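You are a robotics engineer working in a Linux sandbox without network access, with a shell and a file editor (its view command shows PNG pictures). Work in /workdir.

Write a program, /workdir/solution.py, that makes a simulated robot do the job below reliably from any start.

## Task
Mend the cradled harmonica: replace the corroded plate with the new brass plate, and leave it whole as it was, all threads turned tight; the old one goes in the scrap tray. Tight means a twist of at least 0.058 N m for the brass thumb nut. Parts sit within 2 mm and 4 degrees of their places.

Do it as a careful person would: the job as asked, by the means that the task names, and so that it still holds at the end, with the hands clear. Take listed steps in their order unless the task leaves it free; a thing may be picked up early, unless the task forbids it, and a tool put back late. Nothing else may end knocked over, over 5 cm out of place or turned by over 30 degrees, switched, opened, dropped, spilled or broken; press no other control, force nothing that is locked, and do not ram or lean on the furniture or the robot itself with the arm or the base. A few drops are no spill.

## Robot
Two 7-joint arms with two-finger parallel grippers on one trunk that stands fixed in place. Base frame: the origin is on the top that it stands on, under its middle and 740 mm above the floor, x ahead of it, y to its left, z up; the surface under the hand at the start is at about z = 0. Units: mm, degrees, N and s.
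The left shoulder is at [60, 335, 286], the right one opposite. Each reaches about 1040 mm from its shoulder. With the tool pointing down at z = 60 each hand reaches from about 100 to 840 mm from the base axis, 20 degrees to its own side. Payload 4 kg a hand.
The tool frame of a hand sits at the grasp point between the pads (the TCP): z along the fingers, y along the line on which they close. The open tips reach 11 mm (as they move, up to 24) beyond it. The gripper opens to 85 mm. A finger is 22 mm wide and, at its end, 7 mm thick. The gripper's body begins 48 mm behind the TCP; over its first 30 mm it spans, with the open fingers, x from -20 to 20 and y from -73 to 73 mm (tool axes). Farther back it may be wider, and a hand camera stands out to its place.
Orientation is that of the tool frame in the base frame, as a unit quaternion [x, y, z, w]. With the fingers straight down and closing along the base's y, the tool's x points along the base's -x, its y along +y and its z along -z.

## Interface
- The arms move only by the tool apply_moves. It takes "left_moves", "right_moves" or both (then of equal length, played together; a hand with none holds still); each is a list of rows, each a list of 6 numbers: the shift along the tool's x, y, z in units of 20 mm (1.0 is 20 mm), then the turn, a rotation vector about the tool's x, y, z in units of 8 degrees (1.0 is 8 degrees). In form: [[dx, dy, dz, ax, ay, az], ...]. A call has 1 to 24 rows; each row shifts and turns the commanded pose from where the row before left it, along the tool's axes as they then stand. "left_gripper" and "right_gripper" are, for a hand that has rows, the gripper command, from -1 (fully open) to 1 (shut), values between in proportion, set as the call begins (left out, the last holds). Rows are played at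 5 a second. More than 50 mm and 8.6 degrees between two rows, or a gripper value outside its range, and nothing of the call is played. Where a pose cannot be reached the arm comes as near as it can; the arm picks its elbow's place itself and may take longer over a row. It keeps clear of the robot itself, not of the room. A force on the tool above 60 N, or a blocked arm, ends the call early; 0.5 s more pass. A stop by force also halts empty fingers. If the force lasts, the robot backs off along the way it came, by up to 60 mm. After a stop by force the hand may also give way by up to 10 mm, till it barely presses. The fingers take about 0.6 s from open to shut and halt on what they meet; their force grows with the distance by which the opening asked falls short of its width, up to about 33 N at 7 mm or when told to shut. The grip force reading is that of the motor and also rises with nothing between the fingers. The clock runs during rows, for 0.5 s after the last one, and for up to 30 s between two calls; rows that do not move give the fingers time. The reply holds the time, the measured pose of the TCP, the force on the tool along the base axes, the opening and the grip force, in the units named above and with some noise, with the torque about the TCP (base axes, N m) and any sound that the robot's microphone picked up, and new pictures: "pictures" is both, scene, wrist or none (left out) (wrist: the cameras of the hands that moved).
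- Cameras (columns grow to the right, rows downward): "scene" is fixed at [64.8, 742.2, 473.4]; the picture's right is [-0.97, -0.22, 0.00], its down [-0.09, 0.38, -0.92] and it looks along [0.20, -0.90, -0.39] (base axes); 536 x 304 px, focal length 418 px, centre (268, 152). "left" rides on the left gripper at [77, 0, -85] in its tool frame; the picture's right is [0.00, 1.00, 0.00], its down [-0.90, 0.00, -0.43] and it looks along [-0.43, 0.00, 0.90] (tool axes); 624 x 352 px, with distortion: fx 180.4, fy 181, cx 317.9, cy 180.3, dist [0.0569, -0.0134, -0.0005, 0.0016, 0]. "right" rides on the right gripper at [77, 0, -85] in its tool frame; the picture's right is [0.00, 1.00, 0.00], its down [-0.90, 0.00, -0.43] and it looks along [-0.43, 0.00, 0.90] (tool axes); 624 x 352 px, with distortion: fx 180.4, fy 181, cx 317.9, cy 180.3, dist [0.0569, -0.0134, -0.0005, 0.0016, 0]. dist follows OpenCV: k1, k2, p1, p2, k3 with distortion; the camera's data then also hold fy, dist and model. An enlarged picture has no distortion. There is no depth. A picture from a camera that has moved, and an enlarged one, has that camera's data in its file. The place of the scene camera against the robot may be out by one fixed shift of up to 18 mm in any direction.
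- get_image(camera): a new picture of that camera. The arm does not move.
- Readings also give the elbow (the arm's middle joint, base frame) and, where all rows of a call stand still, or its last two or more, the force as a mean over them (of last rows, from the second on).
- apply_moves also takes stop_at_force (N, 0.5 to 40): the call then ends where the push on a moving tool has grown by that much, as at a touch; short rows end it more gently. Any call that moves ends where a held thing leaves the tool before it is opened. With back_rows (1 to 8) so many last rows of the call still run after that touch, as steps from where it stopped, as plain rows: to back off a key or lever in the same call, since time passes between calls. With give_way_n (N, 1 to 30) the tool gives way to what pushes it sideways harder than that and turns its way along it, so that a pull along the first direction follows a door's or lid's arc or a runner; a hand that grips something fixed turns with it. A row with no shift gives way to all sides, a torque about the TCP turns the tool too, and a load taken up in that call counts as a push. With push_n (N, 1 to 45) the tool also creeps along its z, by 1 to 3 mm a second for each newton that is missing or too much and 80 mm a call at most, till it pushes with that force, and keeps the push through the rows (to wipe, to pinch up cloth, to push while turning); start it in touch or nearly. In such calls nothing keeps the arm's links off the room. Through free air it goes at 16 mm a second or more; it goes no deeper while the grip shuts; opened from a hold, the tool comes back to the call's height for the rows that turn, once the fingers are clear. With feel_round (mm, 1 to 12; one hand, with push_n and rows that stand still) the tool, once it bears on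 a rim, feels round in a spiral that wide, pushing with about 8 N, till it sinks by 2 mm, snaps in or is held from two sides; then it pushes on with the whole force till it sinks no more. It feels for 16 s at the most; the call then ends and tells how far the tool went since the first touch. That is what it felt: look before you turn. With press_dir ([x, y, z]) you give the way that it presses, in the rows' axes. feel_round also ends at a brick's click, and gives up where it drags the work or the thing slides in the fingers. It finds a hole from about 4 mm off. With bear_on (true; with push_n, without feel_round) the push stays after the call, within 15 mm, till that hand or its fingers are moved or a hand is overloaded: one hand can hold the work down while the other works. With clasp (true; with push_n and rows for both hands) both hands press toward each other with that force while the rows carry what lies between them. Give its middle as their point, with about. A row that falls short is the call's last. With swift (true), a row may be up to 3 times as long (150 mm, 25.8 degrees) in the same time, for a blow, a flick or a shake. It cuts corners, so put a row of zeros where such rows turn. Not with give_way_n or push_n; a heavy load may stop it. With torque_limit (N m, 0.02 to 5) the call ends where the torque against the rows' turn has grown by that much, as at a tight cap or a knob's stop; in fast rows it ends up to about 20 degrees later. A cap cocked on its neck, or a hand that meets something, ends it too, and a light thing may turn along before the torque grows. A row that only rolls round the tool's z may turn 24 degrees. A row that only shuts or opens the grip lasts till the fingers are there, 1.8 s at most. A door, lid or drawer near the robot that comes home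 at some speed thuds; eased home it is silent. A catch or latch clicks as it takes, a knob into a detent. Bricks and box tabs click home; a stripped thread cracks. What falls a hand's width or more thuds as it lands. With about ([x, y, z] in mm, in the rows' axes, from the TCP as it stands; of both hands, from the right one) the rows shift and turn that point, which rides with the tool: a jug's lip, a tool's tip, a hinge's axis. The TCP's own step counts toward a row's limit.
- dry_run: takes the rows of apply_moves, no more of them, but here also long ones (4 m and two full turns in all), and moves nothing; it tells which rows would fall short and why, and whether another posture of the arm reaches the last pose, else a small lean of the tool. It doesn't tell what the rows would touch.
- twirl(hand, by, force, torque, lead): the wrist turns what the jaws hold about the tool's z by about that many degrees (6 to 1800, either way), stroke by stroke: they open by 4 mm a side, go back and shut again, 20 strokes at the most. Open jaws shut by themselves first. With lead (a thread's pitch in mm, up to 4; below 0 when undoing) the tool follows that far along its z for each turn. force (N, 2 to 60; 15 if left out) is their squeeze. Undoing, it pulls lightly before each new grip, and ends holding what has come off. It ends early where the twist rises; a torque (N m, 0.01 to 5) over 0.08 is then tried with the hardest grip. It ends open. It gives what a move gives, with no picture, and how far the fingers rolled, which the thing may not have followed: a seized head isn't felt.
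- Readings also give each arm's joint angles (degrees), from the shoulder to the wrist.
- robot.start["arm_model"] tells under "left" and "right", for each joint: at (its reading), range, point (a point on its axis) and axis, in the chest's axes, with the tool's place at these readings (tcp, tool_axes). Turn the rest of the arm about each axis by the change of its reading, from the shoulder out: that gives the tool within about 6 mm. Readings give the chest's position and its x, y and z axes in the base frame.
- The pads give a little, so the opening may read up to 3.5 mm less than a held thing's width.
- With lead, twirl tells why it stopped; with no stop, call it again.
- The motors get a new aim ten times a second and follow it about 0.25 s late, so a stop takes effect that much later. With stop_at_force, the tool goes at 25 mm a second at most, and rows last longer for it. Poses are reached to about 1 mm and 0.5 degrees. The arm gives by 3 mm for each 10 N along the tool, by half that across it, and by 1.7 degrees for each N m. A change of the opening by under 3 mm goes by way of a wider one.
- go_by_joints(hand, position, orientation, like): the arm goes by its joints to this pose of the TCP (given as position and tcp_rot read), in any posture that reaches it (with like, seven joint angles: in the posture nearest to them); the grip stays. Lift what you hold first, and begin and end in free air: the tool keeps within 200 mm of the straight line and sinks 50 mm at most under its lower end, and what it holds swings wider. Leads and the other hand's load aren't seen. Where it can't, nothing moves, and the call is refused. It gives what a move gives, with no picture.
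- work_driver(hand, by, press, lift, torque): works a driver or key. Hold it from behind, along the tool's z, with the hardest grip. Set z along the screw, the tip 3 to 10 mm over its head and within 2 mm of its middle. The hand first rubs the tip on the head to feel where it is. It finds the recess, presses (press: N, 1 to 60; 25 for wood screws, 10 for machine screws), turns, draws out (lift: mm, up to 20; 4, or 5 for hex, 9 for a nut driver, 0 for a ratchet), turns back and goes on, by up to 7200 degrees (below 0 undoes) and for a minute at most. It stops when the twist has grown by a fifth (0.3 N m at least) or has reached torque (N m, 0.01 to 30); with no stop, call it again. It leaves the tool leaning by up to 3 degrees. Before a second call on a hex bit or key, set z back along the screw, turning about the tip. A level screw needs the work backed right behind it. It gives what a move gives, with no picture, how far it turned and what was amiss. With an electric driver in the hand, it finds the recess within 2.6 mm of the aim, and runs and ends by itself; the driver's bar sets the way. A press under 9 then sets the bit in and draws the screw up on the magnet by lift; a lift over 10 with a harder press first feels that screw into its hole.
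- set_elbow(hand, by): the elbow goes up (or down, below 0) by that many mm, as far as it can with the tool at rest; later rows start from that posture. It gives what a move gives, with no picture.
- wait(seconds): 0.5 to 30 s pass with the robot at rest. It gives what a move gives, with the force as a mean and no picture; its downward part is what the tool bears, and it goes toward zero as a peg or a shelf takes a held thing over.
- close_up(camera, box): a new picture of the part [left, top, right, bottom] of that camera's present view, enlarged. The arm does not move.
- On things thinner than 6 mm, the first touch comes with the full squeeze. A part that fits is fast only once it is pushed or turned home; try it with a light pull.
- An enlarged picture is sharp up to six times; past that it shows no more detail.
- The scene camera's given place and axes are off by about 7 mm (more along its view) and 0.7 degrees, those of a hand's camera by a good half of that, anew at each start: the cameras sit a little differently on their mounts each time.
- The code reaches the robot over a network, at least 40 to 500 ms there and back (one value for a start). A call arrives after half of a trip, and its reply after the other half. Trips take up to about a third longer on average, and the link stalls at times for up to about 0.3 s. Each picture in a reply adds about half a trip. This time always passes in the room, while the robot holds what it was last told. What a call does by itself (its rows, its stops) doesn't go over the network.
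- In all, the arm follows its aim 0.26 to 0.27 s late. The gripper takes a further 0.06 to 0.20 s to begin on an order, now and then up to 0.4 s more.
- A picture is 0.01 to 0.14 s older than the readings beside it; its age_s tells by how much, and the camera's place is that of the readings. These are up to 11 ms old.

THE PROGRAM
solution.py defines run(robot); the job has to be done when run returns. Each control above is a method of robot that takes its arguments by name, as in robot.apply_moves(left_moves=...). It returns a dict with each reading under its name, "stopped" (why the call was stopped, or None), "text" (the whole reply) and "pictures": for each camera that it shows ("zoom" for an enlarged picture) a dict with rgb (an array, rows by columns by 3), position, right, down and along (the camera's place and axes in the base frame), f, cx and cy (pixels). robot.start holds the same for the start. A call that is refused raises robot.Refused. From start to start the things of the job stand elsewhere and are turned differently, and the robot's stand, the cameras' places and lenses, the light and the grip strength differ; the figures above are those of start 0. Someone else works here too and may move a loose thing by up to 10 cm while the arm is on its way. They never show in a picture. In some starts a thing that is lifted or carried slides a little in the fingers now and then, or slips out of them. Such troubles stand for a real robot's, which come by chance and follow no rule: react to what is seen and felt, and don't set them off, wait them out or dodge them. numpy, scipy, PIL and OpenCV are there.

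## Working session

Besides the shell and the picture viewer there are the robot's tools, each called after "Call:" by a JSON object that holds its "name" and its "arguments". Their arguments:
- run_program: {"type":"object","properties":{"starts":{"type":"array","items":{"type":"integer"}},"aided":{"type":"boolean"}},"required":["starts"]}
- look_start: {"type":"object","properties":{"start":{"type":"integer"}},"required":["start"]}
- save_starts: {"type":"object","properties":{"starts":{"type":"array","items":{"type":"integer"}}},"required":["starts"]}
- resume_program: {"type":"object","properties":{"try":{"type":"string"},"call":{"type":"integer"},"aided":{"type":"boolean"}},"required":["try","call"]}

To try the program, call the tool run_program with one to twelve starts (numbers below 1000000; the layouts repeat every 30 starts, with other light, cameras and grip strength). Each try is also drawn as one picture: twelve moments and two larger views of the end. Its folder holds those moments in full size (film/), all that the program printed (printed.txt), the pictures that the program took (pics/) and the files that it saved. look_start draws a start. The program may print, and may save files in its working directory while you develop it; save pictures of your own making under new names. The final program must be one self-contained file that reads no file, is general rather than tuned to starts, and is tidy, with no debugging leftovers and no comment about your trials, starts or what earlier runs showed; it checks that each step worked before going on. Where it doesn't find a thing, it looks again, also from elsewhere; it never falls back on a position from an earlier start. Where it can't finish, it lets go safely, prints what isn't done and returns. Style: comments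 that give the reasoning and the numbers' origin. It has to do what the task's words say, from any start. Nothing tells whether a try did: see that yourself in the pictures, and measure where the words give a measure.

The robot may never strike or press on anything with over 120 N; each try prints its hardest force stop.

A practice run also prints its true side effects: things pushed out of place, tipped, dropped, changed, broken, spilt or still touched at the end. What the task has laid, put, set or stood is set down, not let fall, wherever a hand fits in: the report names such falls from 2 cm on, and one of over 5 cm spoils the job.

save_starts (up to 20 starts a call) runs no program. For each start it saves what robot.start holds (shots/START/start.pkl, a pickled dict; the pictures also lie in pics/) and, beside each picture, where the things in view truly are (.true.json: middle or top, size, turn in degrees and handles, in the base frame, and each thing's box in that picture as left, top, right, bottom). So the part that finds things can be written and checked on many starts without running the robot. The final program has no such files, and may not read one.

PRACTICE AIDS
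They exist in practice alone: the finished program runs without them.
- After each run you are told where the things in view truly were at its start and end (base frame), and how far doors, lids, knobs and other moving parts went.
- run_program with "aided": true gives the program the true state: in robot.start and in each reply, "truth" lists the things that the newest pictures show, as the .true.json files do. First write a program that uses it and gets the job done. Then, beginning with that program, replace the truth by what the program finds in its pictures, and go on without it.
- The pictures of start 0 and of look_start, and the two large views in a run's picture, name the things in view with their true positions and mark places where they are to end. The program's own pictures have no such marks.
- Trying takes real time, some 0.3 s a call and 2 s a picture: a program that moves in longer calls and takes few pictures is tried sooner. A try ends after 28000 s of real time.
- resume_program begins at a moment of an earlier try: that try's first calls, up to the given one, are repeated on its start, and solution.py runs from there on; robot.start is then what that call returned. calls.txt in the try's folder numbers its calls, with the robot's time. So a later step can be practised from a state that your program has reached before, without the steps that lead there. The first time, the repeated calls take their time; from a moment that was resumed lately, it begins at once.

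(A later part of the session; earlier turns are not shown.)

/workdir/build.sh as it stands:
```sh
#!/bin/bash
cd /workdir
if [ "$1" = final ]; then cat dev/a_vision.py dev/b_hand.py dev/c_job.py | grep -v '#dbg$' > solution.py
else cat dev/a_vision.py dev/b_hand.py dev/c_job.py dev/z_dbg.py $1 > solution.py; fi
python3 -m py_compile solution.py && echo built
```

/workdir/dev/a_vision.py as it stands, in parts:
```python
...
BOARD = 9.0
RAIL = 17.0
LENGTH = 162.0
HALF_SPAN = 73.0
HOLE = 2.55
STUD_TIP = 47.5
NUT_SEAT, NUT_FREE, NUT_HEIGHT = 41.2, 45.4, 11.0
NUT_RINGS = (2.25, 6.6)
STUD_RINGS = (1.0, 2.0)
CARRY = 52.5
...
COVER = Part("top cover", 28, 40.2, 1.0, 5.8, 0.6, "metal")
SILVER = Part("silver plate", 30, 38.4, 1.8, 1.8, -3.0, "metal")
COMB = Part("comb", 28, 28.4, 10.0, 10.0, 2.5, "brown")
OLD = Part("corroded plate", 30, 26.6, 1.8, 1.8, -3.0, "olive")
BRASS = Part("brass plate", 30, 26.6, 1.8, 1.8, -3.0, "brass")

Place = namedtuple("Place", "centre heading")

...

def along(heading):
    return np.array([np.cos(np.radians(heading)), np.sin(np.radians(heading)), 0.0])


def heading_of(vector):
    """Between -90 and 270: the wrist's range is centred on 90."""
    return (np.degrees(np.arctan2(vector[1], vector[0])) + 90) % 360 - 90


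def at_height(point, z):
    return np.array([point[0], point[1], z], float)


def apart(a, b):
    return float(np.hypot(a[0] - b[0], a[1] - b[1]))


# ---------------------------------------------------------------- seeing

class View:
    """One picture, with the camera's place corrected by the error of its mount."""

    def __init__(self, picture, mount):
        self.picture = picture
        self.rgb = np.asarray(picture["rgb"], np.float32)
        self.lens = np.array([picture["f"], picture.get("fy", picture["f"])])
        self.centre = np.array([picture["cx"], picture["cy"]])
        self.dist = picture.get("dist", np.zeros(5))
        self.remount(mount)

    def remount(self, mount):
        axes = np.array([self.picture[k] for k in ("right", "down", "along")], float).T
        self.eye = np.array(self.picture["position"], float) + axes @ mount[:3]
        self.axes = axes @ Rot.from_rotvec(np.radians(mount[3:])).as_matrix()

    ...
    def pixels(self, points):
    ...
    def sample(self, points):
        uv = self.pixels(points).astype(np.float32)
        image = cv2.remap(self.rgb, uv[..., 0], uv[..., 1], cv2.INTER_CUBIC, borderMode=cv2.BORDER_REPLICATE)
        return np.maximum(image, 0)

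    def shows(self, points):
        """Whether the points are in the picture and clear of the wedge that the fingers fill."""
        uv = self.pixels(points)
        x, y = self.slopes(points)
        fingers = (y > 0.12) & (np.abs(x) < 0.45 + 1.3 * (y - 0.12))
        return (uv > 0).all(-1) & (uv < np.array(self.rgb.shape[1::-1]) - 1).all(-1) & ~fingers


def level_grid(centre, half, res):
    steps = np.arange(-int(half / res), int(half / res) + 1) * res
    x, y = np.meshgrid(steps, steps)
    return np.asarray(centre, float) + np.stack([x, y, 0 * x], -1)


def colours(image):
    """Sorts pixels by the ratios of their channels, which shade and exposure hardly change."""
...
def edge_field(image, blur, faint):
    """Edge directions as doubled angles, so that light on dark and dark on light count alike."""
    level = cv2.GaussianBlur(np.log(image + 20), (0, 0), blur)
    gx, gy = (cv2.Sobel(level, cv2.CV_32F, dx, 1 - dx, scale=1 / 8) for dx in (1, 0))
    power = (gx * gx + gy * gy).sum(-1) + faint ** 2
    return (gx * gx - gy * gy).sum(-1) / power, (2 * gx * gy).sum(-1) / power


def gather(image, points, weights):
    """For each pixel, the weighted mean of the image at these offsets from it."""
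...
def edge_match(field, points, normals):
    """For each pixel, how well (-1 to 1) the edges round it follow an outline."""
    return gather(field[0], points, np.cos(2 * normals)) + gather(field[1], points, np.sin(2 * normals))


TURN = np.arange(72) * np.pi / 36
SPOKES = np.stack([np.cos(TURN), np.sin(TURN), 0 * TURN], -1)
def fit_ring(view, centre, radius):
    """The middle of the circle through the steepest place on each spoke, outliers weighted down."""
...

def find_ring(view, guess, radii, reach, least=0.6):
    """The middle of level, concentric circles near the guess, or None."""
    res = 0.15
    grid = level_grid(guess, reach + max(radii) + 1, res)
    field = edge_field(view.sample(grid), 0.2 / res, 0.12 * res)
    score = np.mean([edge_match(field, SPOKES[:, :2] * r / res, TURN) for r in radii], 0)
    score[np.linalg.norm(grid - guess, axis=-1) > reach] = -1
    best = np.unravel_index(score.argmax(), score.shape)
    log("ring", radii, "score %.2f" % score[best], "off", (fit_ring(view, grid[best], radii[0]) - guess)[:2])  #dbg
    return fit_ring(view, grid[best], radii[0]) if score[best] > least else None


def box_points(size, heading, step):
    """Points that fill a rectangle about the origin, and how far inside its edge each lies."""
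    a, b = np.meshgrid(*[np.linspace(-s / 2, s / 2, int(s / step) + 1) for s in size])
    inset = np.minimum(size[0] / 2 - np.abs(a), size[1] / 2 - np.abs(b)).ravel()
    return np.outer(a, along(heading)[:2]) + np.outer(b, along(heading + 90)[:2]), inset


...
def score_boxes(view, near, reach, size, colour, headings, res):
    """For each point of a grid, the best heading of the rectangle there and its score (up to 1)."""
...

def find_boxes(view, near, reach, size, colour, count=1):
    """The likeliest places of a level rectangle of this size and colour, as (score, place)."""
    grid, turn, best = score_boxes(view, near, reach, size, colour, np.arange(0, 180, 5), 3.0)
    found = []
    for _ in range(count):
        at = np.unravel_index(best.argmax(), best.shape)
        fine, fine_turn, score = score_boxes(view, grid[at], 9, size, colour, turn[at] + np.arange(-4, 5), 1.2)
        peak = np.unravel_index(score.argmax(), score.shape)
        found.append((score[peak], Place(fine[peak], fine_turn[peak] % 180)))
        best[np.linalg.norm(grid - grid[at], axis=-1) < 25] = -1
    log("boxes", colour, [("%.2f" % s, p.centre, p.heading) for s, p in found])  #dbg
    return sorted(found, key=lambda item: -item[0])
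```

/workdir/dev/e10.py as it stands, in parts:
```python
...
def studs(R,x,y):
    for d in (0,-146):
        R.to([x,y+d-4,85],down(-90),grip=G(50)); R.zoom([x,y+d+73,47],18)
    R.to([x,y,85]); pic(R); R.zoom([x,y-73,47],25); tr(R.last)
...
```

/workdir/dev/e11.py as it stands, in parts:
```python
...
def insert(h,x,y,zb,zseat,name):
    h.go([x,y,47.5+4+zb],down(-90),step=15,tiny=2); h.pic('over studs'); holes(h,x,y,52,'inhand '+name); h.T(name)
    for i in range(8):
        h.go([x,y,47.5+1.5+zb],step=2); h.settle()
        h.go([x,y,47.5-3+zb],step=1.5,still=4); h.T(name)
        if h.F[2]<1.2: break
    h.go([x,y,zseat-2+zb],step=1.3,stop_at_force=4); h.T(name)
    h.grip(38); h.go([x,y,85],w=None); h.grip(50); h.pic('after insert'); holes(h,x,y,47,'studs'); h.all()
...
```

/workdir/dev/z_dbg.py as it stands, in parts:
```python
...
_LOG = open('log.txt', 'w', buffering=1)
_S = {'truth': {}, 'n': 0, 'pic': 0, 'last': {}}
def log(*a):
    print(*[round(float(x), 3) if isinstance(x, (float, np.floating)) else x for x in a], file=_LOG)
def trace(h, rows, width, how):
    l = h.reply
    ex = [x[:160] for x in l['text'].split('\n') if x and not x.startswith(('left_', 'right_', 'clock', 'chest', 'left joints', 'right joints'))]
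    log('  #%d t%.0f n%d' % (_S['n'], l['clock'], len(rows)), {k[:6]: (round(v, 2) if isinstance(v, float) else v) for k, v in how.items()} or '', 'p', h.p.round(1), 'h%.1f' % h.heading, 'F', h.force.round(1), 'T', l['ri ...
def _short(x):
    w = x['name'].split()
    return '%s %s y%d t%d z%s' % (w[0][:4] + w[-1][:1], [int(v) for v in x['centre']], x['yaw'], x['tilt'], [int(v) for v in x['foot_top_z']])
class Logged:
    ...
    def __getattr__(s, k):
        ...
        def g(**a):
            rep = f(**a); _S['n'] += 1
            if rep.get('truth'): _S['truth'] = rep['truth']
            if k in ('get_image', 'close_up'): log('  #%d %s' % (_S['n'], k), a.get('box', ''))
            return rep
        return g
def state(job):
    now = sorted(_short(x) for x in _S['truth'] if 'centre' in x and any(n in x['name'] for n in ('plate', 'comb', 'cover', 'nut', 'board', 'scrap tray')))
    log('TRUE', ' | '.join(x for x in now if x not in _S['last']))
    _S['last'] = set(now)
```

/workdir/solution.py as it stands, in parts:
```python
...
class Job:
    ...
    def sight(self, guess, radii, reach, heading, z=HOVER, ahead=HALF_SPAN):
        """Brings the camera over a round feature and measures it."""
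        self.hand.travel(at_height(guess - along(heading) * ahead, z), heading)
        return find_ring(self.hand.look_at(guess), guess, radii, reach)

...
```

View /workdir/pics/m.png

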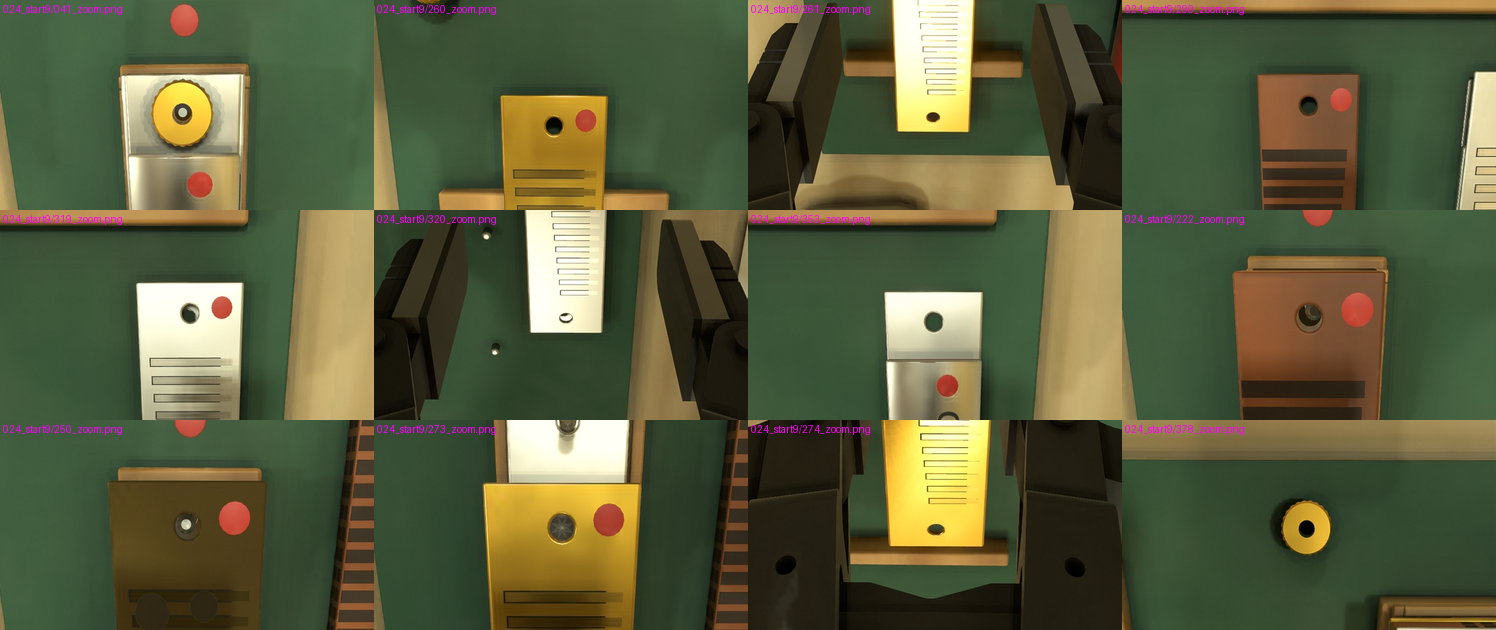

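```bash
cd /workdir && cp -r dev dev_v1 && python3 - <<'E'
s=open('dev/a_vision.py').read()
s=s.replace('30, 38.4, 1.8, 1.8, -3.0,','30, 38.4, 1.8, 1.8, -3.8,').replace('30, 26.6, 1.8, 1.8, -3.0,','30, 26.6, 1.8, 1.8, -3.5,')
a=s.index('Place = namedtuple'); b=s.index('def along(')
s=s[:a]+'''Place = namedtuple("Place", "centre heading pitch", defaults=[0.0])
Hold = namedtuple("Hold", "shift lean")


class Trouble(Exception):
    """A step didn't work."""


class Slipped(Trouble):
    """The hand no longer holds what it took."""


'''+s[b:]
s=s.replace('''# ---------------------------------------------------------------- seeing
''','''def frame(place):
    return Rot.from_euler("ZY", [place.heading, -place.pitch], degrees=True)


def holes_of(part, place):
    return place.centre + frame(place).apply([[HALF_SPAN, 0, part.face], [-HALF_SPAN, 0, part.face]])


def toward(heading, other):
    """Of a line's two directions, the one nearer to the other heading."""
    return heading_of(along(heading) * (1 if along(heading) @ along(other) >= 0 else -1))


# ---------------------------------------------------------------- seeing
''')
s=s.replace('''    def __init__(self, picture, mount):
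        self.picture = picture
''','''    def __init__(self, picture, mount, laden=False):
        self.picture, self.laden = picture, laden
''')
s=s.replace('''        return (uv > 0).all(-1) & (uv < np.array(self.rgb.shape[1::-1]) - 1).all(-1) & ~fingers
''','''        load = self.laden & (np.abs(x) < 0.19) & (y > -0.62)
        return (uv > 0).all(-1) & (uv < np.array(self.rgb.shape[1::-1]) - 1).all(-1) & ~fingers & ~load

    def slide(self, point, z):
        """The point at another height on the same line of sight."""
        return self.eye + (point - self.eye) * (z - self.eye[2]) / (point[2] - self.eye[2])
''')
a=s.index('def find_ring('); b=s.index('def box_points(')
s=s[:a]+'''def find_ring(view, guesses, radii, reach, least=0.6):
    """The middle of level, concentric circles near one of the guesses, or None."""
    res, best, middle = 0.15, least, None
    for guess in guesses:
        grid = level_grid(guess, reach + max(radii) + 1, res)
        field = edge_field(view.sample(grid), 0.2 / res, 0.12 * res)
        score = np.mean([edge_match(field, SPOKES[:, :2] * r / res, TURN) for r in radii], 0)
        score[np.linalg.norm(grid - guess, axis=-1) > reach] = -1
        if score.max() > best:
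            best, middle = score.max(), grid[np.unravel_index(score.argmax(), score.shape)]
    log("ring", radii, "score %.2f" % best, "at", middle, "from", guesses[0])  #dbg
    return None if middle is None else fit_ring(view, middle, radii[0])


def crossing(first, a, second, b):
    """Where the lines of sight to a and b meet, or None if they pass more than 1 mm apart."""
    u, v = a - first.eye, b - second.eye
    s, t = np.linalg.lstsq(np.c_[u, -v], second.eye - first.eye, rcond=None)[0]
    point = first.eye + s * u
    return point if np.linalg.norm(point - second.eye - t * v) < 1 else None


def redness(view, hole, outward):
    """How red the reddest 3 mm patch at this end of a part is."""
    a, b = np.meshgrid(np.arange(-22, 6, 0.5), np.arange(-12, 12, 0.5))
    points = hole + a[..., None] * along(outward) + b[..., None] * along(outward + 90)
    r, g, _ = np.moveaxis(np.log(view.sample(points) + 8), -1, 0)
    return float(cv2.blur(r - g, (6, 6)).max())


'''+s[b:]
a=s.index('def find_boxes(')
s=s[:a]+'''def peaks(grid, score, count, gap):
    """Indices of the highest scores, at least the gap apart."""
    score = score.copy()
    for _ in range(count):
        at = np.unravel_index(score.argmax(), score.shape)
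        score[np.linalg.norm(grid - grid[at], axis=-1) < gap] = -np.inf
        yield at


def refine_box(view, guess, heights, size, colour, res=1.2):
    """The best fit of the rectangle within 9 mm and 4 degrees of the guess, as (score, place)."""
    fits = []
    for z in heights:
        grid, turn, score = score_boxes(view, view.slide(guess.centre, z), 9, size, colour,
                                        guess.heading + np.arange(-4, 5), res)
        at, = peaks(grid, score, 1, 0)
        fits.append((score[at], Place(grid[at], turn[at] % 180)))
    return max(fits, key=lambda fit: fit[0])


def find_boxes(view, near, reach, heights, size, colour, count):
    """The likeliest places of a level rectangle of this size and colour, as (score, place), best first."""
    grid, turn, score = score_boxes(view, at_height(near, np.mean(heights)), reach, size, colour,
                                    np.arange(0, 180, 5), 3.0)
    found = [refine_box(view, Place(grid[at], turn[at]), heights, size, colour) for at in peaks(grid, score, count, 20)]
    log("boxes", colour, [("%.2f" % s, p.centre, float(p.heading)) for s, p in found])  #dbg
    return sorted(found, key=lambda fit: -fit[0])


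def find_nuts(view, near, reach, count):
    """The likeliest places of a nut: a brass patch of its size with an edge all round."""
    res = 0.7
    grid = level_grid(near, reach + 15, res)
    image, seen = view.sample(grid), view.shows(grid)
    kinds = colours(image)
    match = (0.7 * kinds["brass"] + 0.3 * ~kinds["green"]) * seen
    field = [part * seen for part in edge_field(image, 1.2, 0.03 * res)]
    ring = SPOKES[:, :2] / res
    score = gather(match, ring * 4.5, 1.0) - gather(match, ring * 11, 1.0) + 0.5 * edge_match(field, ring * 7, TURN)
    score[np.linalg.norm(grid - near, axis=-1) > reach] = -1
    log("nuts", [("%.2f" % score[at], grid[at]) for at in peaks(grid, score, count, 12)])  #dbg
    return [grid[at] for at in peaks(grid, score, count, 12)]


class FreeRoom:
    """A map of the bare, green board, from which places to put things are handed out."""
    RES = 1.5

    def __init__(self, view, centre):
        self.grid = level_grid(at_height(centre, BOARD), 250, self.RES)
        self.free = colours(view.sample(self.grid))["green"] & view.shows(self.grid)

    def crowding(self, sizes, heading, margin):
        shapes = [box_points(np.add(size, margin), heading, self.RES)[0] / self.RES for size in sizes]
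        return sum(1 - gather(self.free, shape, 1.0) for shape in shapes)

    def claim(self, near, heading, sizes):
        """A place near the given one where all these concentric rectangles are free, roomy if it can be."""
        options = []
        for turn in (0, 90):
            crowded = self.crowding(sizes, heading + turn, 0)
            cost = (np.linalg.norm(self.grid - near, axis=-1) + turn / 3 + 8000 * crowded
                    + 200 * self.crowding(sizes, heading + turn, 16))
            at = np.unravel_index(cost.argmin(), cost.shape)
            options.append((cost[at], crowded[at], Place(self.grid[at], heading + turn)))
        _, crowded, place = min(options, key=lambda option: option[0])
        log("claim", place, crowded)  #dbg
        if crowded > 0.03:
            raise Trouble("there is no room on the board to put the parts down")
        inside = np.abs(frame(place).inv().apply((self.grid - place.centre).reshape(-1, 3))[:, :2])
        for size in sizes:
            self.free &= ~(inside < np.divide(size, 2)).all(1).reshape(self.free.shape)
        return place
'''
open('dev/a_vision.py','w').write(s)
E
cat > dev/b_hand.py <<'E'


# ---------------------------------------------------------------- moving

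SHOULDER = np.array([60.0, -335.0, 286.0])
WRIST = 309.5
CAMERA = np.array([77.0, 0.0, -85.0])
STILL = [[0.0] * 6]


def facing(heading, lean=0.0):
    """The tool pointing down; a lean swings the fingers toward the heading."""
    return Rot.from_euler("ZY", [heading + 180, 180 + lean], degrees=True)


def tip_reach(width):
    """How far the fingertips stand beyond the TCP at this opening."""
    return float(np.interp(width, [14, 30, 40, 60, 85], [24.4, 23.4, 22.4, 18.6, 10.9]))


def in_reach(point, heading, lean=0.0):
    """The elbow's range keeps the wrist 243 to 735 mm from the shoulder; the trunk takes 120 mm."""
    turn = facing(heading, lean)
    wrist = point - turn.apply([0, 0, WRIST])
    clear = all(np.hypot(*p[:2]) > 120 for p in (point, point + turn.apply(CAMERA), wrist))
    return clear and 248 < np.linalg.norm(wrist - SHOULDER) < 726


def pose_for(place, hold):
    """The hand's (point, heading, lean) when what it holds is at this place."""
    return place.centre + frame(place).apply(hold.shift), place.heading, place.pitch + hold.lean


class Hand:
    """The right hand. Rows are relative to the commanded pose, so that pose is tracked as the aim."""

    def __init__(self, robot):
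        self.robot = robot
        self.z_error = 0.0
        self.mount = np.zeros(6)
        self.held_width = None
        self.heading = 90.0
        self.lens = robot.start["pictures"]["right"]
        self.read(robot.start)
        self.anchor()

    def read(self, reply):
        self.reply = reply
        self.p = np.array(reply["right_position"], float) - [0, 0, self.z_error]
        self.turn = Rot.from_quat(reply["right_tcp_rot"])
        ahead = self.turn.apply([1, 0, 0])
        self.heading += (heading_of(ahead) - self.heading + 180) % 360 - 180
        self.lean = np.degrees(np.arcsin(ahead[2]))
        self.width = reply["right_grip_width"]
        self.force = np.array(reply.get("right_mean force", reply["right_ft_force"]), float)

    def anchor(self):
        self.aim, self.aim_turn = self.p, self.turn

    def play(self, rows, width=None, **how):
        """Plays rows; returns why they were cut short, or None."""
        if width is not None:
            how["right_gripper"] = float(np.clip(1 - 2 * width / 85, -1, 1))
        for first in range(0, len(rows), 24):
            some = np.array(rows[first:first + 24], float)
            # Halfway through the rows' roll is within half a turn of wherever they stop.
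            self.heading -= 4 * some[:, 5].sum()
            self.read(self.robot.apply_moves(right_moves=some.tolist(), **how))
            stop = self.reply["stopped"] or ("out of reach" if "out of reach" in self.reply["text"] else None)
            trace(self, rows, width, how)  #dbg
            # After a stop, and in calls that push, the robot aims anew from where the tool is.
            if stop or "push_n" in how:
                self.anchor()
            if self.held_width and (self.width < self.held_width - 3 or "left the tool" in (stop or "")):
                self.held_width = None
                raise Slipped("it slipped out of the fingers")
            if stop:
                return stop
        return None

    def move(self, point, heading=None, lean=0.0, step=25.0, width=None, still=0):
        """A straight move through free air; without a heading the hand doesn't turn."""
        point, start = np.array(point, float), self.aim_turn
        turn = start if heading is None else facing(heading, lean)
        swing = np.radians([0, 0, 0 if heading is None else heading - self.heading])
        rest = (start.inv() * Rot.from_rotvec(-swing) * turn).as_rotvec()
        angle = np.degrees(np.linalg.norm(swing) + np.linalg.norm(rest))
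        n = int(np.ceil(max(np.linalg.norm(point - self.aim) / step, angle / 8, 1)))
        turns = [Rot.from_rotvec(swing * i / n) * start * Rot.from_rotvec(rest * i / n) for i in range(n + 1)]
        rows = [np.r_[a.inv().apply(point - self.aim) / (20 * n), (a.inv() * b).as_rotvec(degrees=True) / 8]
                for a, b in zip(turns, turns[1:])]
        self.aim, self.aim_turn = point, turn
        stop = self.play(rows + STILL * still, width)
        if stop:
            raise Trouble(f"a move was stopped ({stop})")
        # Each reading is the aim plus scatter, so a share of it keeps the tracked aim from drifting.
        self.aim = point + 0.3 * (self.p - point)
        self.aim_turn = turn * Rot.from_rotvec(0.3 * (turn.inv() * self.turn).as_rotvec())

    def settle(self, point, heading, lean=0.0, across=0.7, high=0.7, askew=0.6):
        """Every move lands with about 0.5 mm of scatter, so it is repeated till it lands close enough."""
        for attempt in range(40):
            slack = 1 + max(0, attempt - 12) * 0.06
            if (apart(self.p, point) < across * slack and abs(self.p[2] - point[2]) < high * slack
                    and np.degrees((facing(heading, lean).inv() * self.turn).magnitude()) < askew * slack):
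                return
            self.move(point, heading, lean, step=4)
        raise Trouble("the hand doesn't come to rest where it should")

    def roll(self, angle, width=None, **how):
        """Turns about the tool's z, clockwise from above; with a width, the fingers go there first."""
        n = max(int(np.ceil(abs(angle) / 24)), 1)
        self.aim_turn = self.aim_turn * Rot.from_euler("z", angle, degrees=True)
        return self.play(STILL * (width is not None) + [[0, 0, 0, 0, 0, angle / (8 * n)]] * n, width, **how)

    def rise(self, z, step=15.0):
        if z > self.p[2] + 1:
            self.move(at_height(self.p, z), step=step)

    def travel(self, point, heading, lean=0.0, width=None):
        """Up, across and down, so that nothing is swept off the board."""
        z = max(self.p[2], point[2])
        if z > self.p[2] + 3:
            self.rise(z)
        if abs(self.heading - heading) > 60 and abs(self.lean) < 2 and not self.held_width:
            self.roll(self.heading - heading)
        self.move(at_height(point, z), heading, lean, width=width, still=1)
        if z > point[2] + 1:
            self.move(point, step=15, still=1)

    def nose(self, way, force, distance):
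        """Creeps up (1) or down (-1). Unlike rows, this has next to no sideways scatter."""
        # The robot creeps by about 2.2 mm a second, or 0.45 mm a row, for each newton.
        rows = int(np.clip(distance / (0.45 * force), 3, 12))
        before = self.p[2]
        self.play(STILL * rows, push_n=force, press_dir=self.turn.inv().apply([0, 0, way]).tolist())
        return way * (self.p[2] - before)

    def sink(self, z, force=1.5):
        """Sinks to z; tells whether the tool came to bear on something before."""
        for _ in range(40):
            left = self.p[2] - z
            if left < 0.3:
                return False
            if self.nose(-1, force, 0.8 * left) < 0.25 and self.force[2] > 0.4 * force:
                break
        return True

    def draw_up(self, z):
        """Rises to z unless the load is caught; a pull of 3 N harms nothing."""
        while self.p[2] < z:
            if self.nose(1, 3, z - self.p[2] + 1) < 0.3:
                return False
        return True

    def grip(self, width):
        self.held_width = None
        self.play(STILL * 2, width)

    def twirl(self, **how):
        reply = self.robot.twirl(hand="right", **how)
        self.read(reply)
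        self.anchor()
        log("twirl", {k: v for k, v in reply.items() if k in ("fingers rolled", "stopped", "strokes")}, self.heading)  #dbg
        return reply

    def look(self):
        return View(self.robot.get_image(camera="right")["pictures"]["right"], self.mount, bool(self.held_width))

    def look_at(self, point, half=0.0):
        """A close-up of the place, at least so many mm to each side; 104 px of the view is six times."""
        axes = self.turn.apply([[0, 1, 0], [-0.903, 0, -0.43], [-0.43, 0, 0.903]])
        wide = View({**self.lens, "position": self.p + self.turn.apply(CAMERA),
                     "right": axes[0], "down": axes[1], "along": axes[2]}, self.mount)
        corners = wide.pixels(point + np.array([[-1, -1, 0], [-1, 1, 0], [1, -1, 0], [1, 1, 0]]) * half)
        middle = wide.pixels(point)
        low, high = np.minimum(corners.min(0), middle - [52, 36]), np.maximum(corners.max(0), middle + [52, 36])
        box = [int(v) for v in (*np.clip(low, 0, [600, 330]), *np.clip(high, 20, [624, 352]))]
        return View(self.robot.close_up(camera="right", box=box)["pictures"]["zoom"], self.mount)
E
cat > dev/c_job.py <<'E'


# ---------------------------------------------------------------- the job

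HOVER = 90.0
NUT_TIPS = 48.2
SWING = 157.5
TRAY = (200.0, 70.0)
TRAY_RIMS = (20, 23, 26, 29)
TWIST = 0.11
NUTS = (0, 1)


def name_of(thing):
    return f"{('left', 'right')[thing]} nut" if thing in NUTS else thing.name


class Job:
    def __init__(self, robot):
        self.robot = robot
        self.hand = Hand(robot)
        self.studs = None
        self.tray = None
        self.spots = {}
        self.places = {}
        self.hold = None
        self.stack = [OLD, COMB, SILVER, COVER]

    @property
    def middle(self):
        return self.studs.mean(0)

    @property
    def heading(self):
        return heading_of(self.studs[0] - self.studs[1])

    # ------------------------------------------------------------ looking

    def hover(self, target, aside=0.0, heights=(HOVER, 150, 210)):
        """Brings the camera straight over the target, or so far to one side of it."""
        for z in heights:
            for heading in (90, 180, 135, 225, 45):
                points = [at_height(target - along(heading) * CAMERA[0] + along(heading + 90) * side, z)
                          for side in (aside, -aside)]
                for point in sorted(points, key=lambda p: apart(p, self.middle)):
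                    if in_reach(point, heading):
                        return self.hand.travel(point, heading)
        raise Trouble("the hand can't get to where it has to look")

    def overlook(self, near):
        """Yields at one high viewpoint after another round the place."""
        for heading, shift in ((180, (0, 0)), (90, (0, 0)), (180, (-50, -130)), (180, (-50, 130))):
            point = at_height(near - along(heading) * 35, 235) + [*shift, 0]
            while not in_reach(point, heading):
                point += 0.1 * (np.array([280, 30, 235]) - point)
            self.hand.travel(point, heading)
            yield

    def pinpoint(self, guess, radii):
        """A hole's place in space, from straight above and from 70 mm aside; also the first picture."""
        self.hover(guess)
        first = self.hand.look_at(guess, 25)
        a = find_ring(first, [guess] + [at_height(guess, z) for z in range(4, 60, 13)], radii, 15)
        if a is None:
            return None, first
        self.hover(a, 70)
        second = self.hand.look_at(first.slide(a, 28), 25)
        b = find_ring(second, [first.slide(a, z) for z in range(1, 64, 5)], radii, 2.5)
        return None if b is None else crossing(first, a, second, b), first

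    def measure(self, part, guess):
        """The place of the part, from its two holes and its red dot, or None if it isn't near the guess."""
        holes, dots = [], []
        for hole, outward in list(zip(holes_of(part, guess), (guess.heading, guess.heading + 180)))[::-1]:
            hole, view = self.pinpoint(hole, [HOLE])
            if hole is None:
                return None
            holes.insert(0, hole)
            dots.insert(0, redness(view, hole, outward))
        if dots[1] > dots[0] + 0.25:
            holes.reverse()
        axis = holes[0] - holes[1]
        place = Place(np.mean(holes, 0) - [0, 0, part.face], heading_of(axis), np.degrees(np.arcsin(axis[2] / 146)))
        log("measure", part.name, place, "span", np.linalg.norm(axis), "dots", np.array(dots))  #dbg
        if abs(np.linalg.norm(axis) - 2 * HALF_SPAN) > 2:
            return None
        # All parts have the same holes, so those of the stack and of the other parts are ruled out.
        if all(min(apart(hole, stud) for stud in self.studs) < 1.5 for hole in holes):
            return None
        for other, there in self.places.items():
            if other not in (part, *NUTS) and apart(there.centre, place.centre) < 4:
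                if abs(there.centre[2] + other.face - place.centre[2] - part.face) < 0.9:
                    return None
        return place

    def locate(self, part):
        """Finds the part: first where it was left, then from high up."""
        last = self.places[part]
        place = self.measure(part, last)
        for _ in () if place else self.overlook(last.centre):
            found = find_boxes(self.hand.look(), last.centre, 170, (12, 28, 44), (LENGTH, part.width), part.colour, 6)
            known = [self.middle] + [there.centre for other, there in self.places.items() if other != part]
            found.sort(key=lambda fit: 0.4 * (min(apart(fit[1].centre, k) for k in known) < 8) - fit[0])
            guesses = [Place(box.centre, toward(box.heading, last.heading)) for _, box in found[:3]]
            place = next(filter(None, (self.measure(part, guess) for guess in guesses)), None)
            if place:
                break
        if place is None:
            raise Trouble(f"the {part.name} isn't to be seen")
        # The height that it was left at is known better than two pictures can tell it.
        if abs(place.centre[2] - last.centre[2]) < 1.3 and abs(place.pitch - last.pitch) < 1:
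            place = Place(at_height(place.centre, last.centre[2]), place.heading, last.pitch)
        self.places[part] = place
        return place

    def locate_nut(self, end):
        last, other = self.places[end], self.places.get(1 - end)
        elsewhere = other.centre if other else self.studs[1 - end]

        def guesses():
            yield last.centre + [0, 0, NUT_HEIGHT]
            for _ in self.overlook(last.centre):
                near = at_height(last.centre, BOARD + NUT_HEIGHT)
                found = find_nuts(self.hand.look_at(near, 140), near, 140, 4)
                yield from [guess for guess in found if apart(guess, elsewhere) > 10][:3]

        for guess in guesses():
            top, _ = self.pinpoint(guess, NUT_RINGS)
            log("nut top", top)  #dbg
            if top is not None and apart(top, elsewhere) > 6:
                foot = top[2] - NUT_HEIGHT
                self.places[end] = Place(at_height(top, BOARD if abs(foot - BOARD) < 1.5 else foot), last.heading)
                return self.places[end]
        raise Trouble(f"the {name_of(end)} isn't to be seen")

    def locate_tray(self):
        for _ in self.overlook(self.tray.centre):
            (score, tray), = find_boxes(self.hand.look(), self.tray.centre, 250, TRAY_RIMS, TRAY, "red", 1)
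            if score > 0.6:
                self.tray = tray
                return
        raise Trouble("the scrap tray isn't to be seen")

    def sight_stud(self, end, radii, top, reach=6.0, z=HOVER):
        """Measures a stud, or the nut on it. From 94 mm back the camera sees past the end of a held part."""
        guess, heading = at_height(self.studs[end], top), self.heading
        self.hand.travel(at_height(guess - along(heading) * 94, z), heading)
        view = self.hand.look_at(guess, 25)
        middle = find_ring(view, [guess], radii, reach)
        if middle is None:
            raise Trouble("the harmonica isn't where it was")
        self.studs[end] = at_height(middle, STUD_TIP)
        return view

    def measure_studs(self, z=HOVER):
        for end in (1, 0):
            self.sight_stud(end, STUD_RINGS, STUD_TIP, z=z)
        log("studs", self.studs.ravel(), apart(*self.studs))  #dbg
        if abs(apart(*self.studs) - 2 * HALF_SPAN) > 1.5:
            raise Trouble("the studs aren't to be made out")

    def feel(self, point, highest, lowest):
        """The height of what lies under the nearly shut fingertips, or None if it is lower than that."""
        hand, tips = self.hand, tip_reach(14)
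        hand.travel(at_height(point, HOVER), self.heading, width=14)
        hand.move(at_height(point, highest + 4 + tips), step=15)
        height = hand.p[2] - tips if hand.sink(lowest + tips) else None
        height = height and hand.p[2] - tips
        hand.rise(HOVER)
        log("felt", height)  #dbg
        return height

    # ------------------------------------------------------------ getting ready

    def clear_left_arm(self):
        start = self.robot.start
        here, to_tool = np.array(start["left_position"]), Rot.from_quat(start["left_tcp_rot"]).inv()
        rows = []
        for shift in (np.array([0, 0, max(340 - here[2], 1)]), at_height([290, 570] - here[:2], 0)):
            n = int(np.linalg.norm(shift) / 40) + 1
            rows += [[*map(float, to_tool.apply(shift) / (20 * n)), 0.0, 0.0, 0.0]] * n
        self.robot.apply_moves(left_moves=rows)

    def survey(self):
        """Finds the harmonica, and the rough places of the brass plate and the tray."""
        hand, area = self.hand, np.array([255.0, 30.0, 0.0])
        hand.rise(310, step=25)
        for _ in self.overlook(area):
            view = hand.look()
            (_, brass), = find_boxes(view, area, 330, [RAIL + BRASS.top], (LENGTH, BRASS.width), "brass", 1)
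            (_, self.tray), = find_boxes(view, area, 330, [25], TRAY, "red", 1)
            for _, rough in find_boxes(view, area, 330, [42], (166, 32), "metal", 2):
                self.studs = at_height(rough.centre, STUD_TIP) + np.outer([1, -1], along(rough.heading)) * HALF_SPAN
                if self.calibrate():
                    view.remount(hand.mount)
                    _, brass = find_boxes(view, brass.centre, 25, [RAIL + BRASS.top], (LENGTH, BRASS.width), "brass", 1)[0]
                    self.places[BRASS] = Place(at_height(brass.centre, RAIL), brass.heading)
                    return
        raise Trouble("the harmonica isn't to be seen")

    def calibrate(self):
        """Fits the error of the camera's mount to eight sightings of one nut, then measures both."""
        hand, top = self.hand, NUT_SEAT + NUT_HEIGHT
        hand.travel(at_height(self.middle + [73, 0, 0], 150), 180, width=36)
        (_, box), = find_boxes(hand.look(), self.middle, 25, [44], (166, 32), "metal", 1)
        self.studs = at_height(box.centre, STUD_TIP) + np.outer([1, -1], along(box.heading)) * HALF_SPAN
        end = int(self.middle[1] > 70)
        guess = at_height(self.studs[end], top)
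        poses = [(180, (73, 0, 100)), (180, (73, 0, 40)), (180, (-10, 0, 45)), (90, (80, 55, 40)),
                 (90, (80, -55, 40)), (90, (-60, 0, 40)), (10, (30, 0, 40)), (90, (73, 0, 40))]
        sightings, misses, mount = [], 0, hand.mount

        def misfit(x):
            errors = [x[:6] / [4, 4, 5, 0.4, 0.4, 0.4]]
            for view, pixel in sightings:
                view.remount(x[:6])
                miss = view.pixels(at_height(x[6:], top)) - pixel
                errors.append(miss / view.lens * np.linalg.norm(view.eye - guess) / 0.1)
            return np.concatenate(errors)

        for heading, offset in poses:
            hand.travel(guess - facing(heading).apply(offset), heading, width=60)
            view = hand.look_at(guess, 25)
            hole = find_ring(view, [guess], NUT_RINGS, 18)
            if hole is None:
                misses += 1
                if misses > 2:
                    hand.mount = mount
                    return False
                continue
            sightings.append((view, view.pixels(hole)))
            fit = least_squares(misfit, np.r_[hand.mount, hole[:2]], loss="soft_l1", f_scale=3)
            hand.mount, guess = fit.x[:6], at_height(fit.x[6:], top)
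        log("mount", hand.mount, "nut", guess, "misfit", np.abs(fit.fun[6:]).max() * 0.1)  #dbg
        self.studs += at_height(guess - self.studs[end], 0)
        hand.grip(36)
        dots = {}
        for end in (1, 0):
            view = self.sight_stud(end, NUT_RINGS, top, 16)
            dots[end] = redness(view, at_height(self.studs[end], top - 6), self.heading + 180 * end)
        log("studs", self.studs.ravel(), "dots", dots)  #dbg
        if dots[1] > dots[0] + 0.25:
            self.studs = self.studs[::-1].copy()
        return abs(apart(*self.studs) - 2 * HALF_SPAN) < 2

    def plan_spots(self):
        next(self.overlook(self.middle + [30, 0, 0]))
        room = FreeRoom(self.hand.look_at(at_height(self.middle + [45, 0, 0], BOARD), 170), self.middle)
        for part in (COMB, COVER):
            self.spots[part] = room.claim(self.middle, self.heading, [(LENGTH + 8, 36), (30, 62)])
        for end in NUTS:
            self.spots[end] = room.claim(self.studs[end], self.heading, [(30, 50)])

    def touch_board(self):
        """The readings of height are off by up to 2 mm, which is more than a plate is thick."""
        height = self.feel(self.spots[COMB].centre, BOARD + 4, BOARD - 4)
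        if height is None or height > BOARD + 3:
            raise Trouble("the board isn't at the height that it should be")
        self.hand.z_error += height - BOARD
        self.hand.read(self.hand.reply)
        self.hand.anchor()

    # ------------------------------------------------------------ handling the long parts

    def close_on(self, part, place, lean):
        """Squeezes with about 25 N and notes how the part lies in the hand."""
        hand = self.hand
        hand.grip(part.width - 7)
        hand.play(STILL * 2)
        shift = frame(place).inv().apply(hand.p - place.centre)
        log("grasp", part.name, hand.width, "shift", shift, "lean", lean)  #dbg
        if abs(hand.width - part.width) > (1.5 if abs(lean) > 20 else 1.0):
            hand.grip(part.width + 6)
            return False
        hand.held_width, self.hold = hand.width, Hold(shift * [1, 0, 1], lean)
        return True

    def lift(self, part, place):
        """Straight up till clear of the studs, then level at carrying height."""
        hand, drop = self.hand, LENGTH / 2 * abs(np.sin(np.radians(place.pitch)))
        point, heading, lean = pose_for(Place(at_height(place.centre, CARRY), place.heading), self.hold)
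        near_studs = apart(place.centre, self.middle) < LENGTH and place.centre[2] + drop > 26
        if not hand.draw_up(hand.p[2] + (max(STUD_TIP + 1 - place.centre[2], 4) if near_studs else 4)):
            raise Trouble(f"the {part.name} is caught")
        hand.rise(point[2], step=10)
        if place.pitch:
            hand.move(at_height(point, hand.p[2]), heading, lean)
        state(self)  #dbg

    def lift_off(self, part):
        """Takes the topmost part off the studs."""
        hand = self.hand
        self.measure_studs()
        place = Place(at_height(self.middle, part.seat), self.heading)
        point = place.centre + [0, 0, part.tips + tip_reach(part.width)]
        hand.travel(point + [0, 0, 10], place.heading, width=part.width + 6)
        hand.settle(point, place.heading, high=0.5)
        if not self.close_on(part, place, 0.0):
            raise Trouble(f"the fingers missed the {part.name}")
        self.stack.remove(part)
        self.lift(part, place)
        self.holes_in_hand(part)

    def pick_up(self, part, place, goal):
        """Grips a lying part wherever the fingers get down beside it, by the middle if they can."""
        hand, tips = self.hand, tip_reach(part.width)
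        for offset in (0, 35, -35, 60, -60, 80, -80):
            for leans, needed in (((0, -6, 6, -12, 12), 3.4), ((35, -30, 25, -25), 1.1)):
                for lean in leans:
                    sin, cos = np.sin(np.radians(lean)), np.cos(np.radians(lean))
                    corner = np.clip(0.3 * lean, -8, 8)
                    hold = Hold(np.array([offset - tips * sin + corner * cos, 0, tips * cos + 11 * abs(sin)]), lean)
                    poses = [pose_for(at._replace(centre=at_height(at.centre, z)), hold)
                             for at in (place, goal) for z in (at.centre[2], CARRY)]
                    if all(in_reach(*pose) for pose in poses):
                        break
                else:
                    continue
                level, heading, slant = pose_for(place, hold)
                hand.travel(at_height(level, max(HOVER, level[2] + 30)), heading, slant, part.width + 5)
                above = level + [0, 0, part.top + (4 if offset == 0 == lean else 14)]
                hand.move(above, step=12)
                hand.settle(above, heading, slant, across=0.8, high=2.5)
                hand.sink(level[2] + part.tips, 1.5)
                overlap = level[2] + part.top - hand.p[2]
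                log("overlap", offset, lean, overlap)  #dbg
                if overlap > needed and self.close_on(part, place, lean):
                    return self.lift(part, place)
                hand.rise(HOVER)
                if overlap > needed:
                    raise Trouble(f"the fingers missed the {part.name}")
                if overlap < 1.1 or part.top > 3:
                    break
        raise Trouble(f"the fingers don't get down beside the {part.name}")

    def holes_in_hand(self, part):
        """The held part's holes in the tool's axes. Their distance shows whether it has tilted or slid."""
        hand = self.hand
        guesses = [hand.p + hand.turn.apply([x, 0, self.hold.shift[2] - part.face]) for x in (HALF_SPAN, -HALF_SPAN)]
        holes = [find_ring(hand.look_at(guess), [guess], [HOLE], 8) for guess in guesses]
        if holes[0] is None or holes[1] is None:
            return None
        holes = hand.turn.inv().apply(np.array(holes) - hand.p)
        log("in hand", holes.ravel(), "span", apart(*holes))  #dbg
        return holes if abs(apart(*holes) - 2 * HALF_SPAN) < 2.5 else None

    def set_down(self, thing, place, clearance=18.0, force=2.5):
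        """Carries what is held there, sinks till it rests and lets go."""
        hand = self.hand
        point, heading, lean = pose_for(place, self.hold)
        hand.travel(point + [0, 0, clearance], heading, lean)
        hand.sink(point[2] - 16, force)
        log("set down", name_of(thing), hand.p[2] - point[2])  #dbg
        self.places[thing] = place
        hand.grip(hand.width + 4.5)
        self.hold = None
        hand.move(hand.p + [0, 0, 10], step=5)

    def parking(self, thing):
        """Where a thing waits. A plate goes on a thicker part, so that the fingertips get below it."""
        if thing in self.spots:
            return self.spots[thing]
        stool = COVER if thing is SILVER else COMB
        under = self.places[stool]
        return Place(under.centre + [0, 0, stool.top], under.heading)

    def park(self, part):
        if part in self.stack:
            self.lift_off(part)
        else:
            self.pick_up(part, self.locate(part), self.parking(part))
        self.set_down(part, self.parking(part))

    def take(self, part):
        """Gets the part into the upright hand, by its middle; after any other grip it takes it anew."""
        for _ in range(3):
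            left_at = self.places[part].centre[2]
            place = self.locate(part)
            level = place.centre[2] == left_at
            if not level and part not in self.spots:
                self.check_stool(part, place)
                place = self.locate(part)
            self.pick_up(part, place, self.parking(part))
            if level and self.hold.lean == 0 and abs(self.hold.shift[0]) < 3:
                return
            self.set_down(part, self.parking(part))
        raise Trouble(f"the {part.name} can't be got straight into the hand")

    def check_stool(self, part, place):
        stool = COVER if part is SILVER else COMB
        if self.places[stool].centre[2] + stool.top > place.centre[2] + 3:
            self.locate(stool)

    def scrap(self, part):
        """Lays the old plate in the tray."""
        hand = self.hand
        self.locate_tray()
        if part in self.stack:
            self.lift_off(part)
        else:
            self.pick_up(part, self.locate(part), self.locate_goal())
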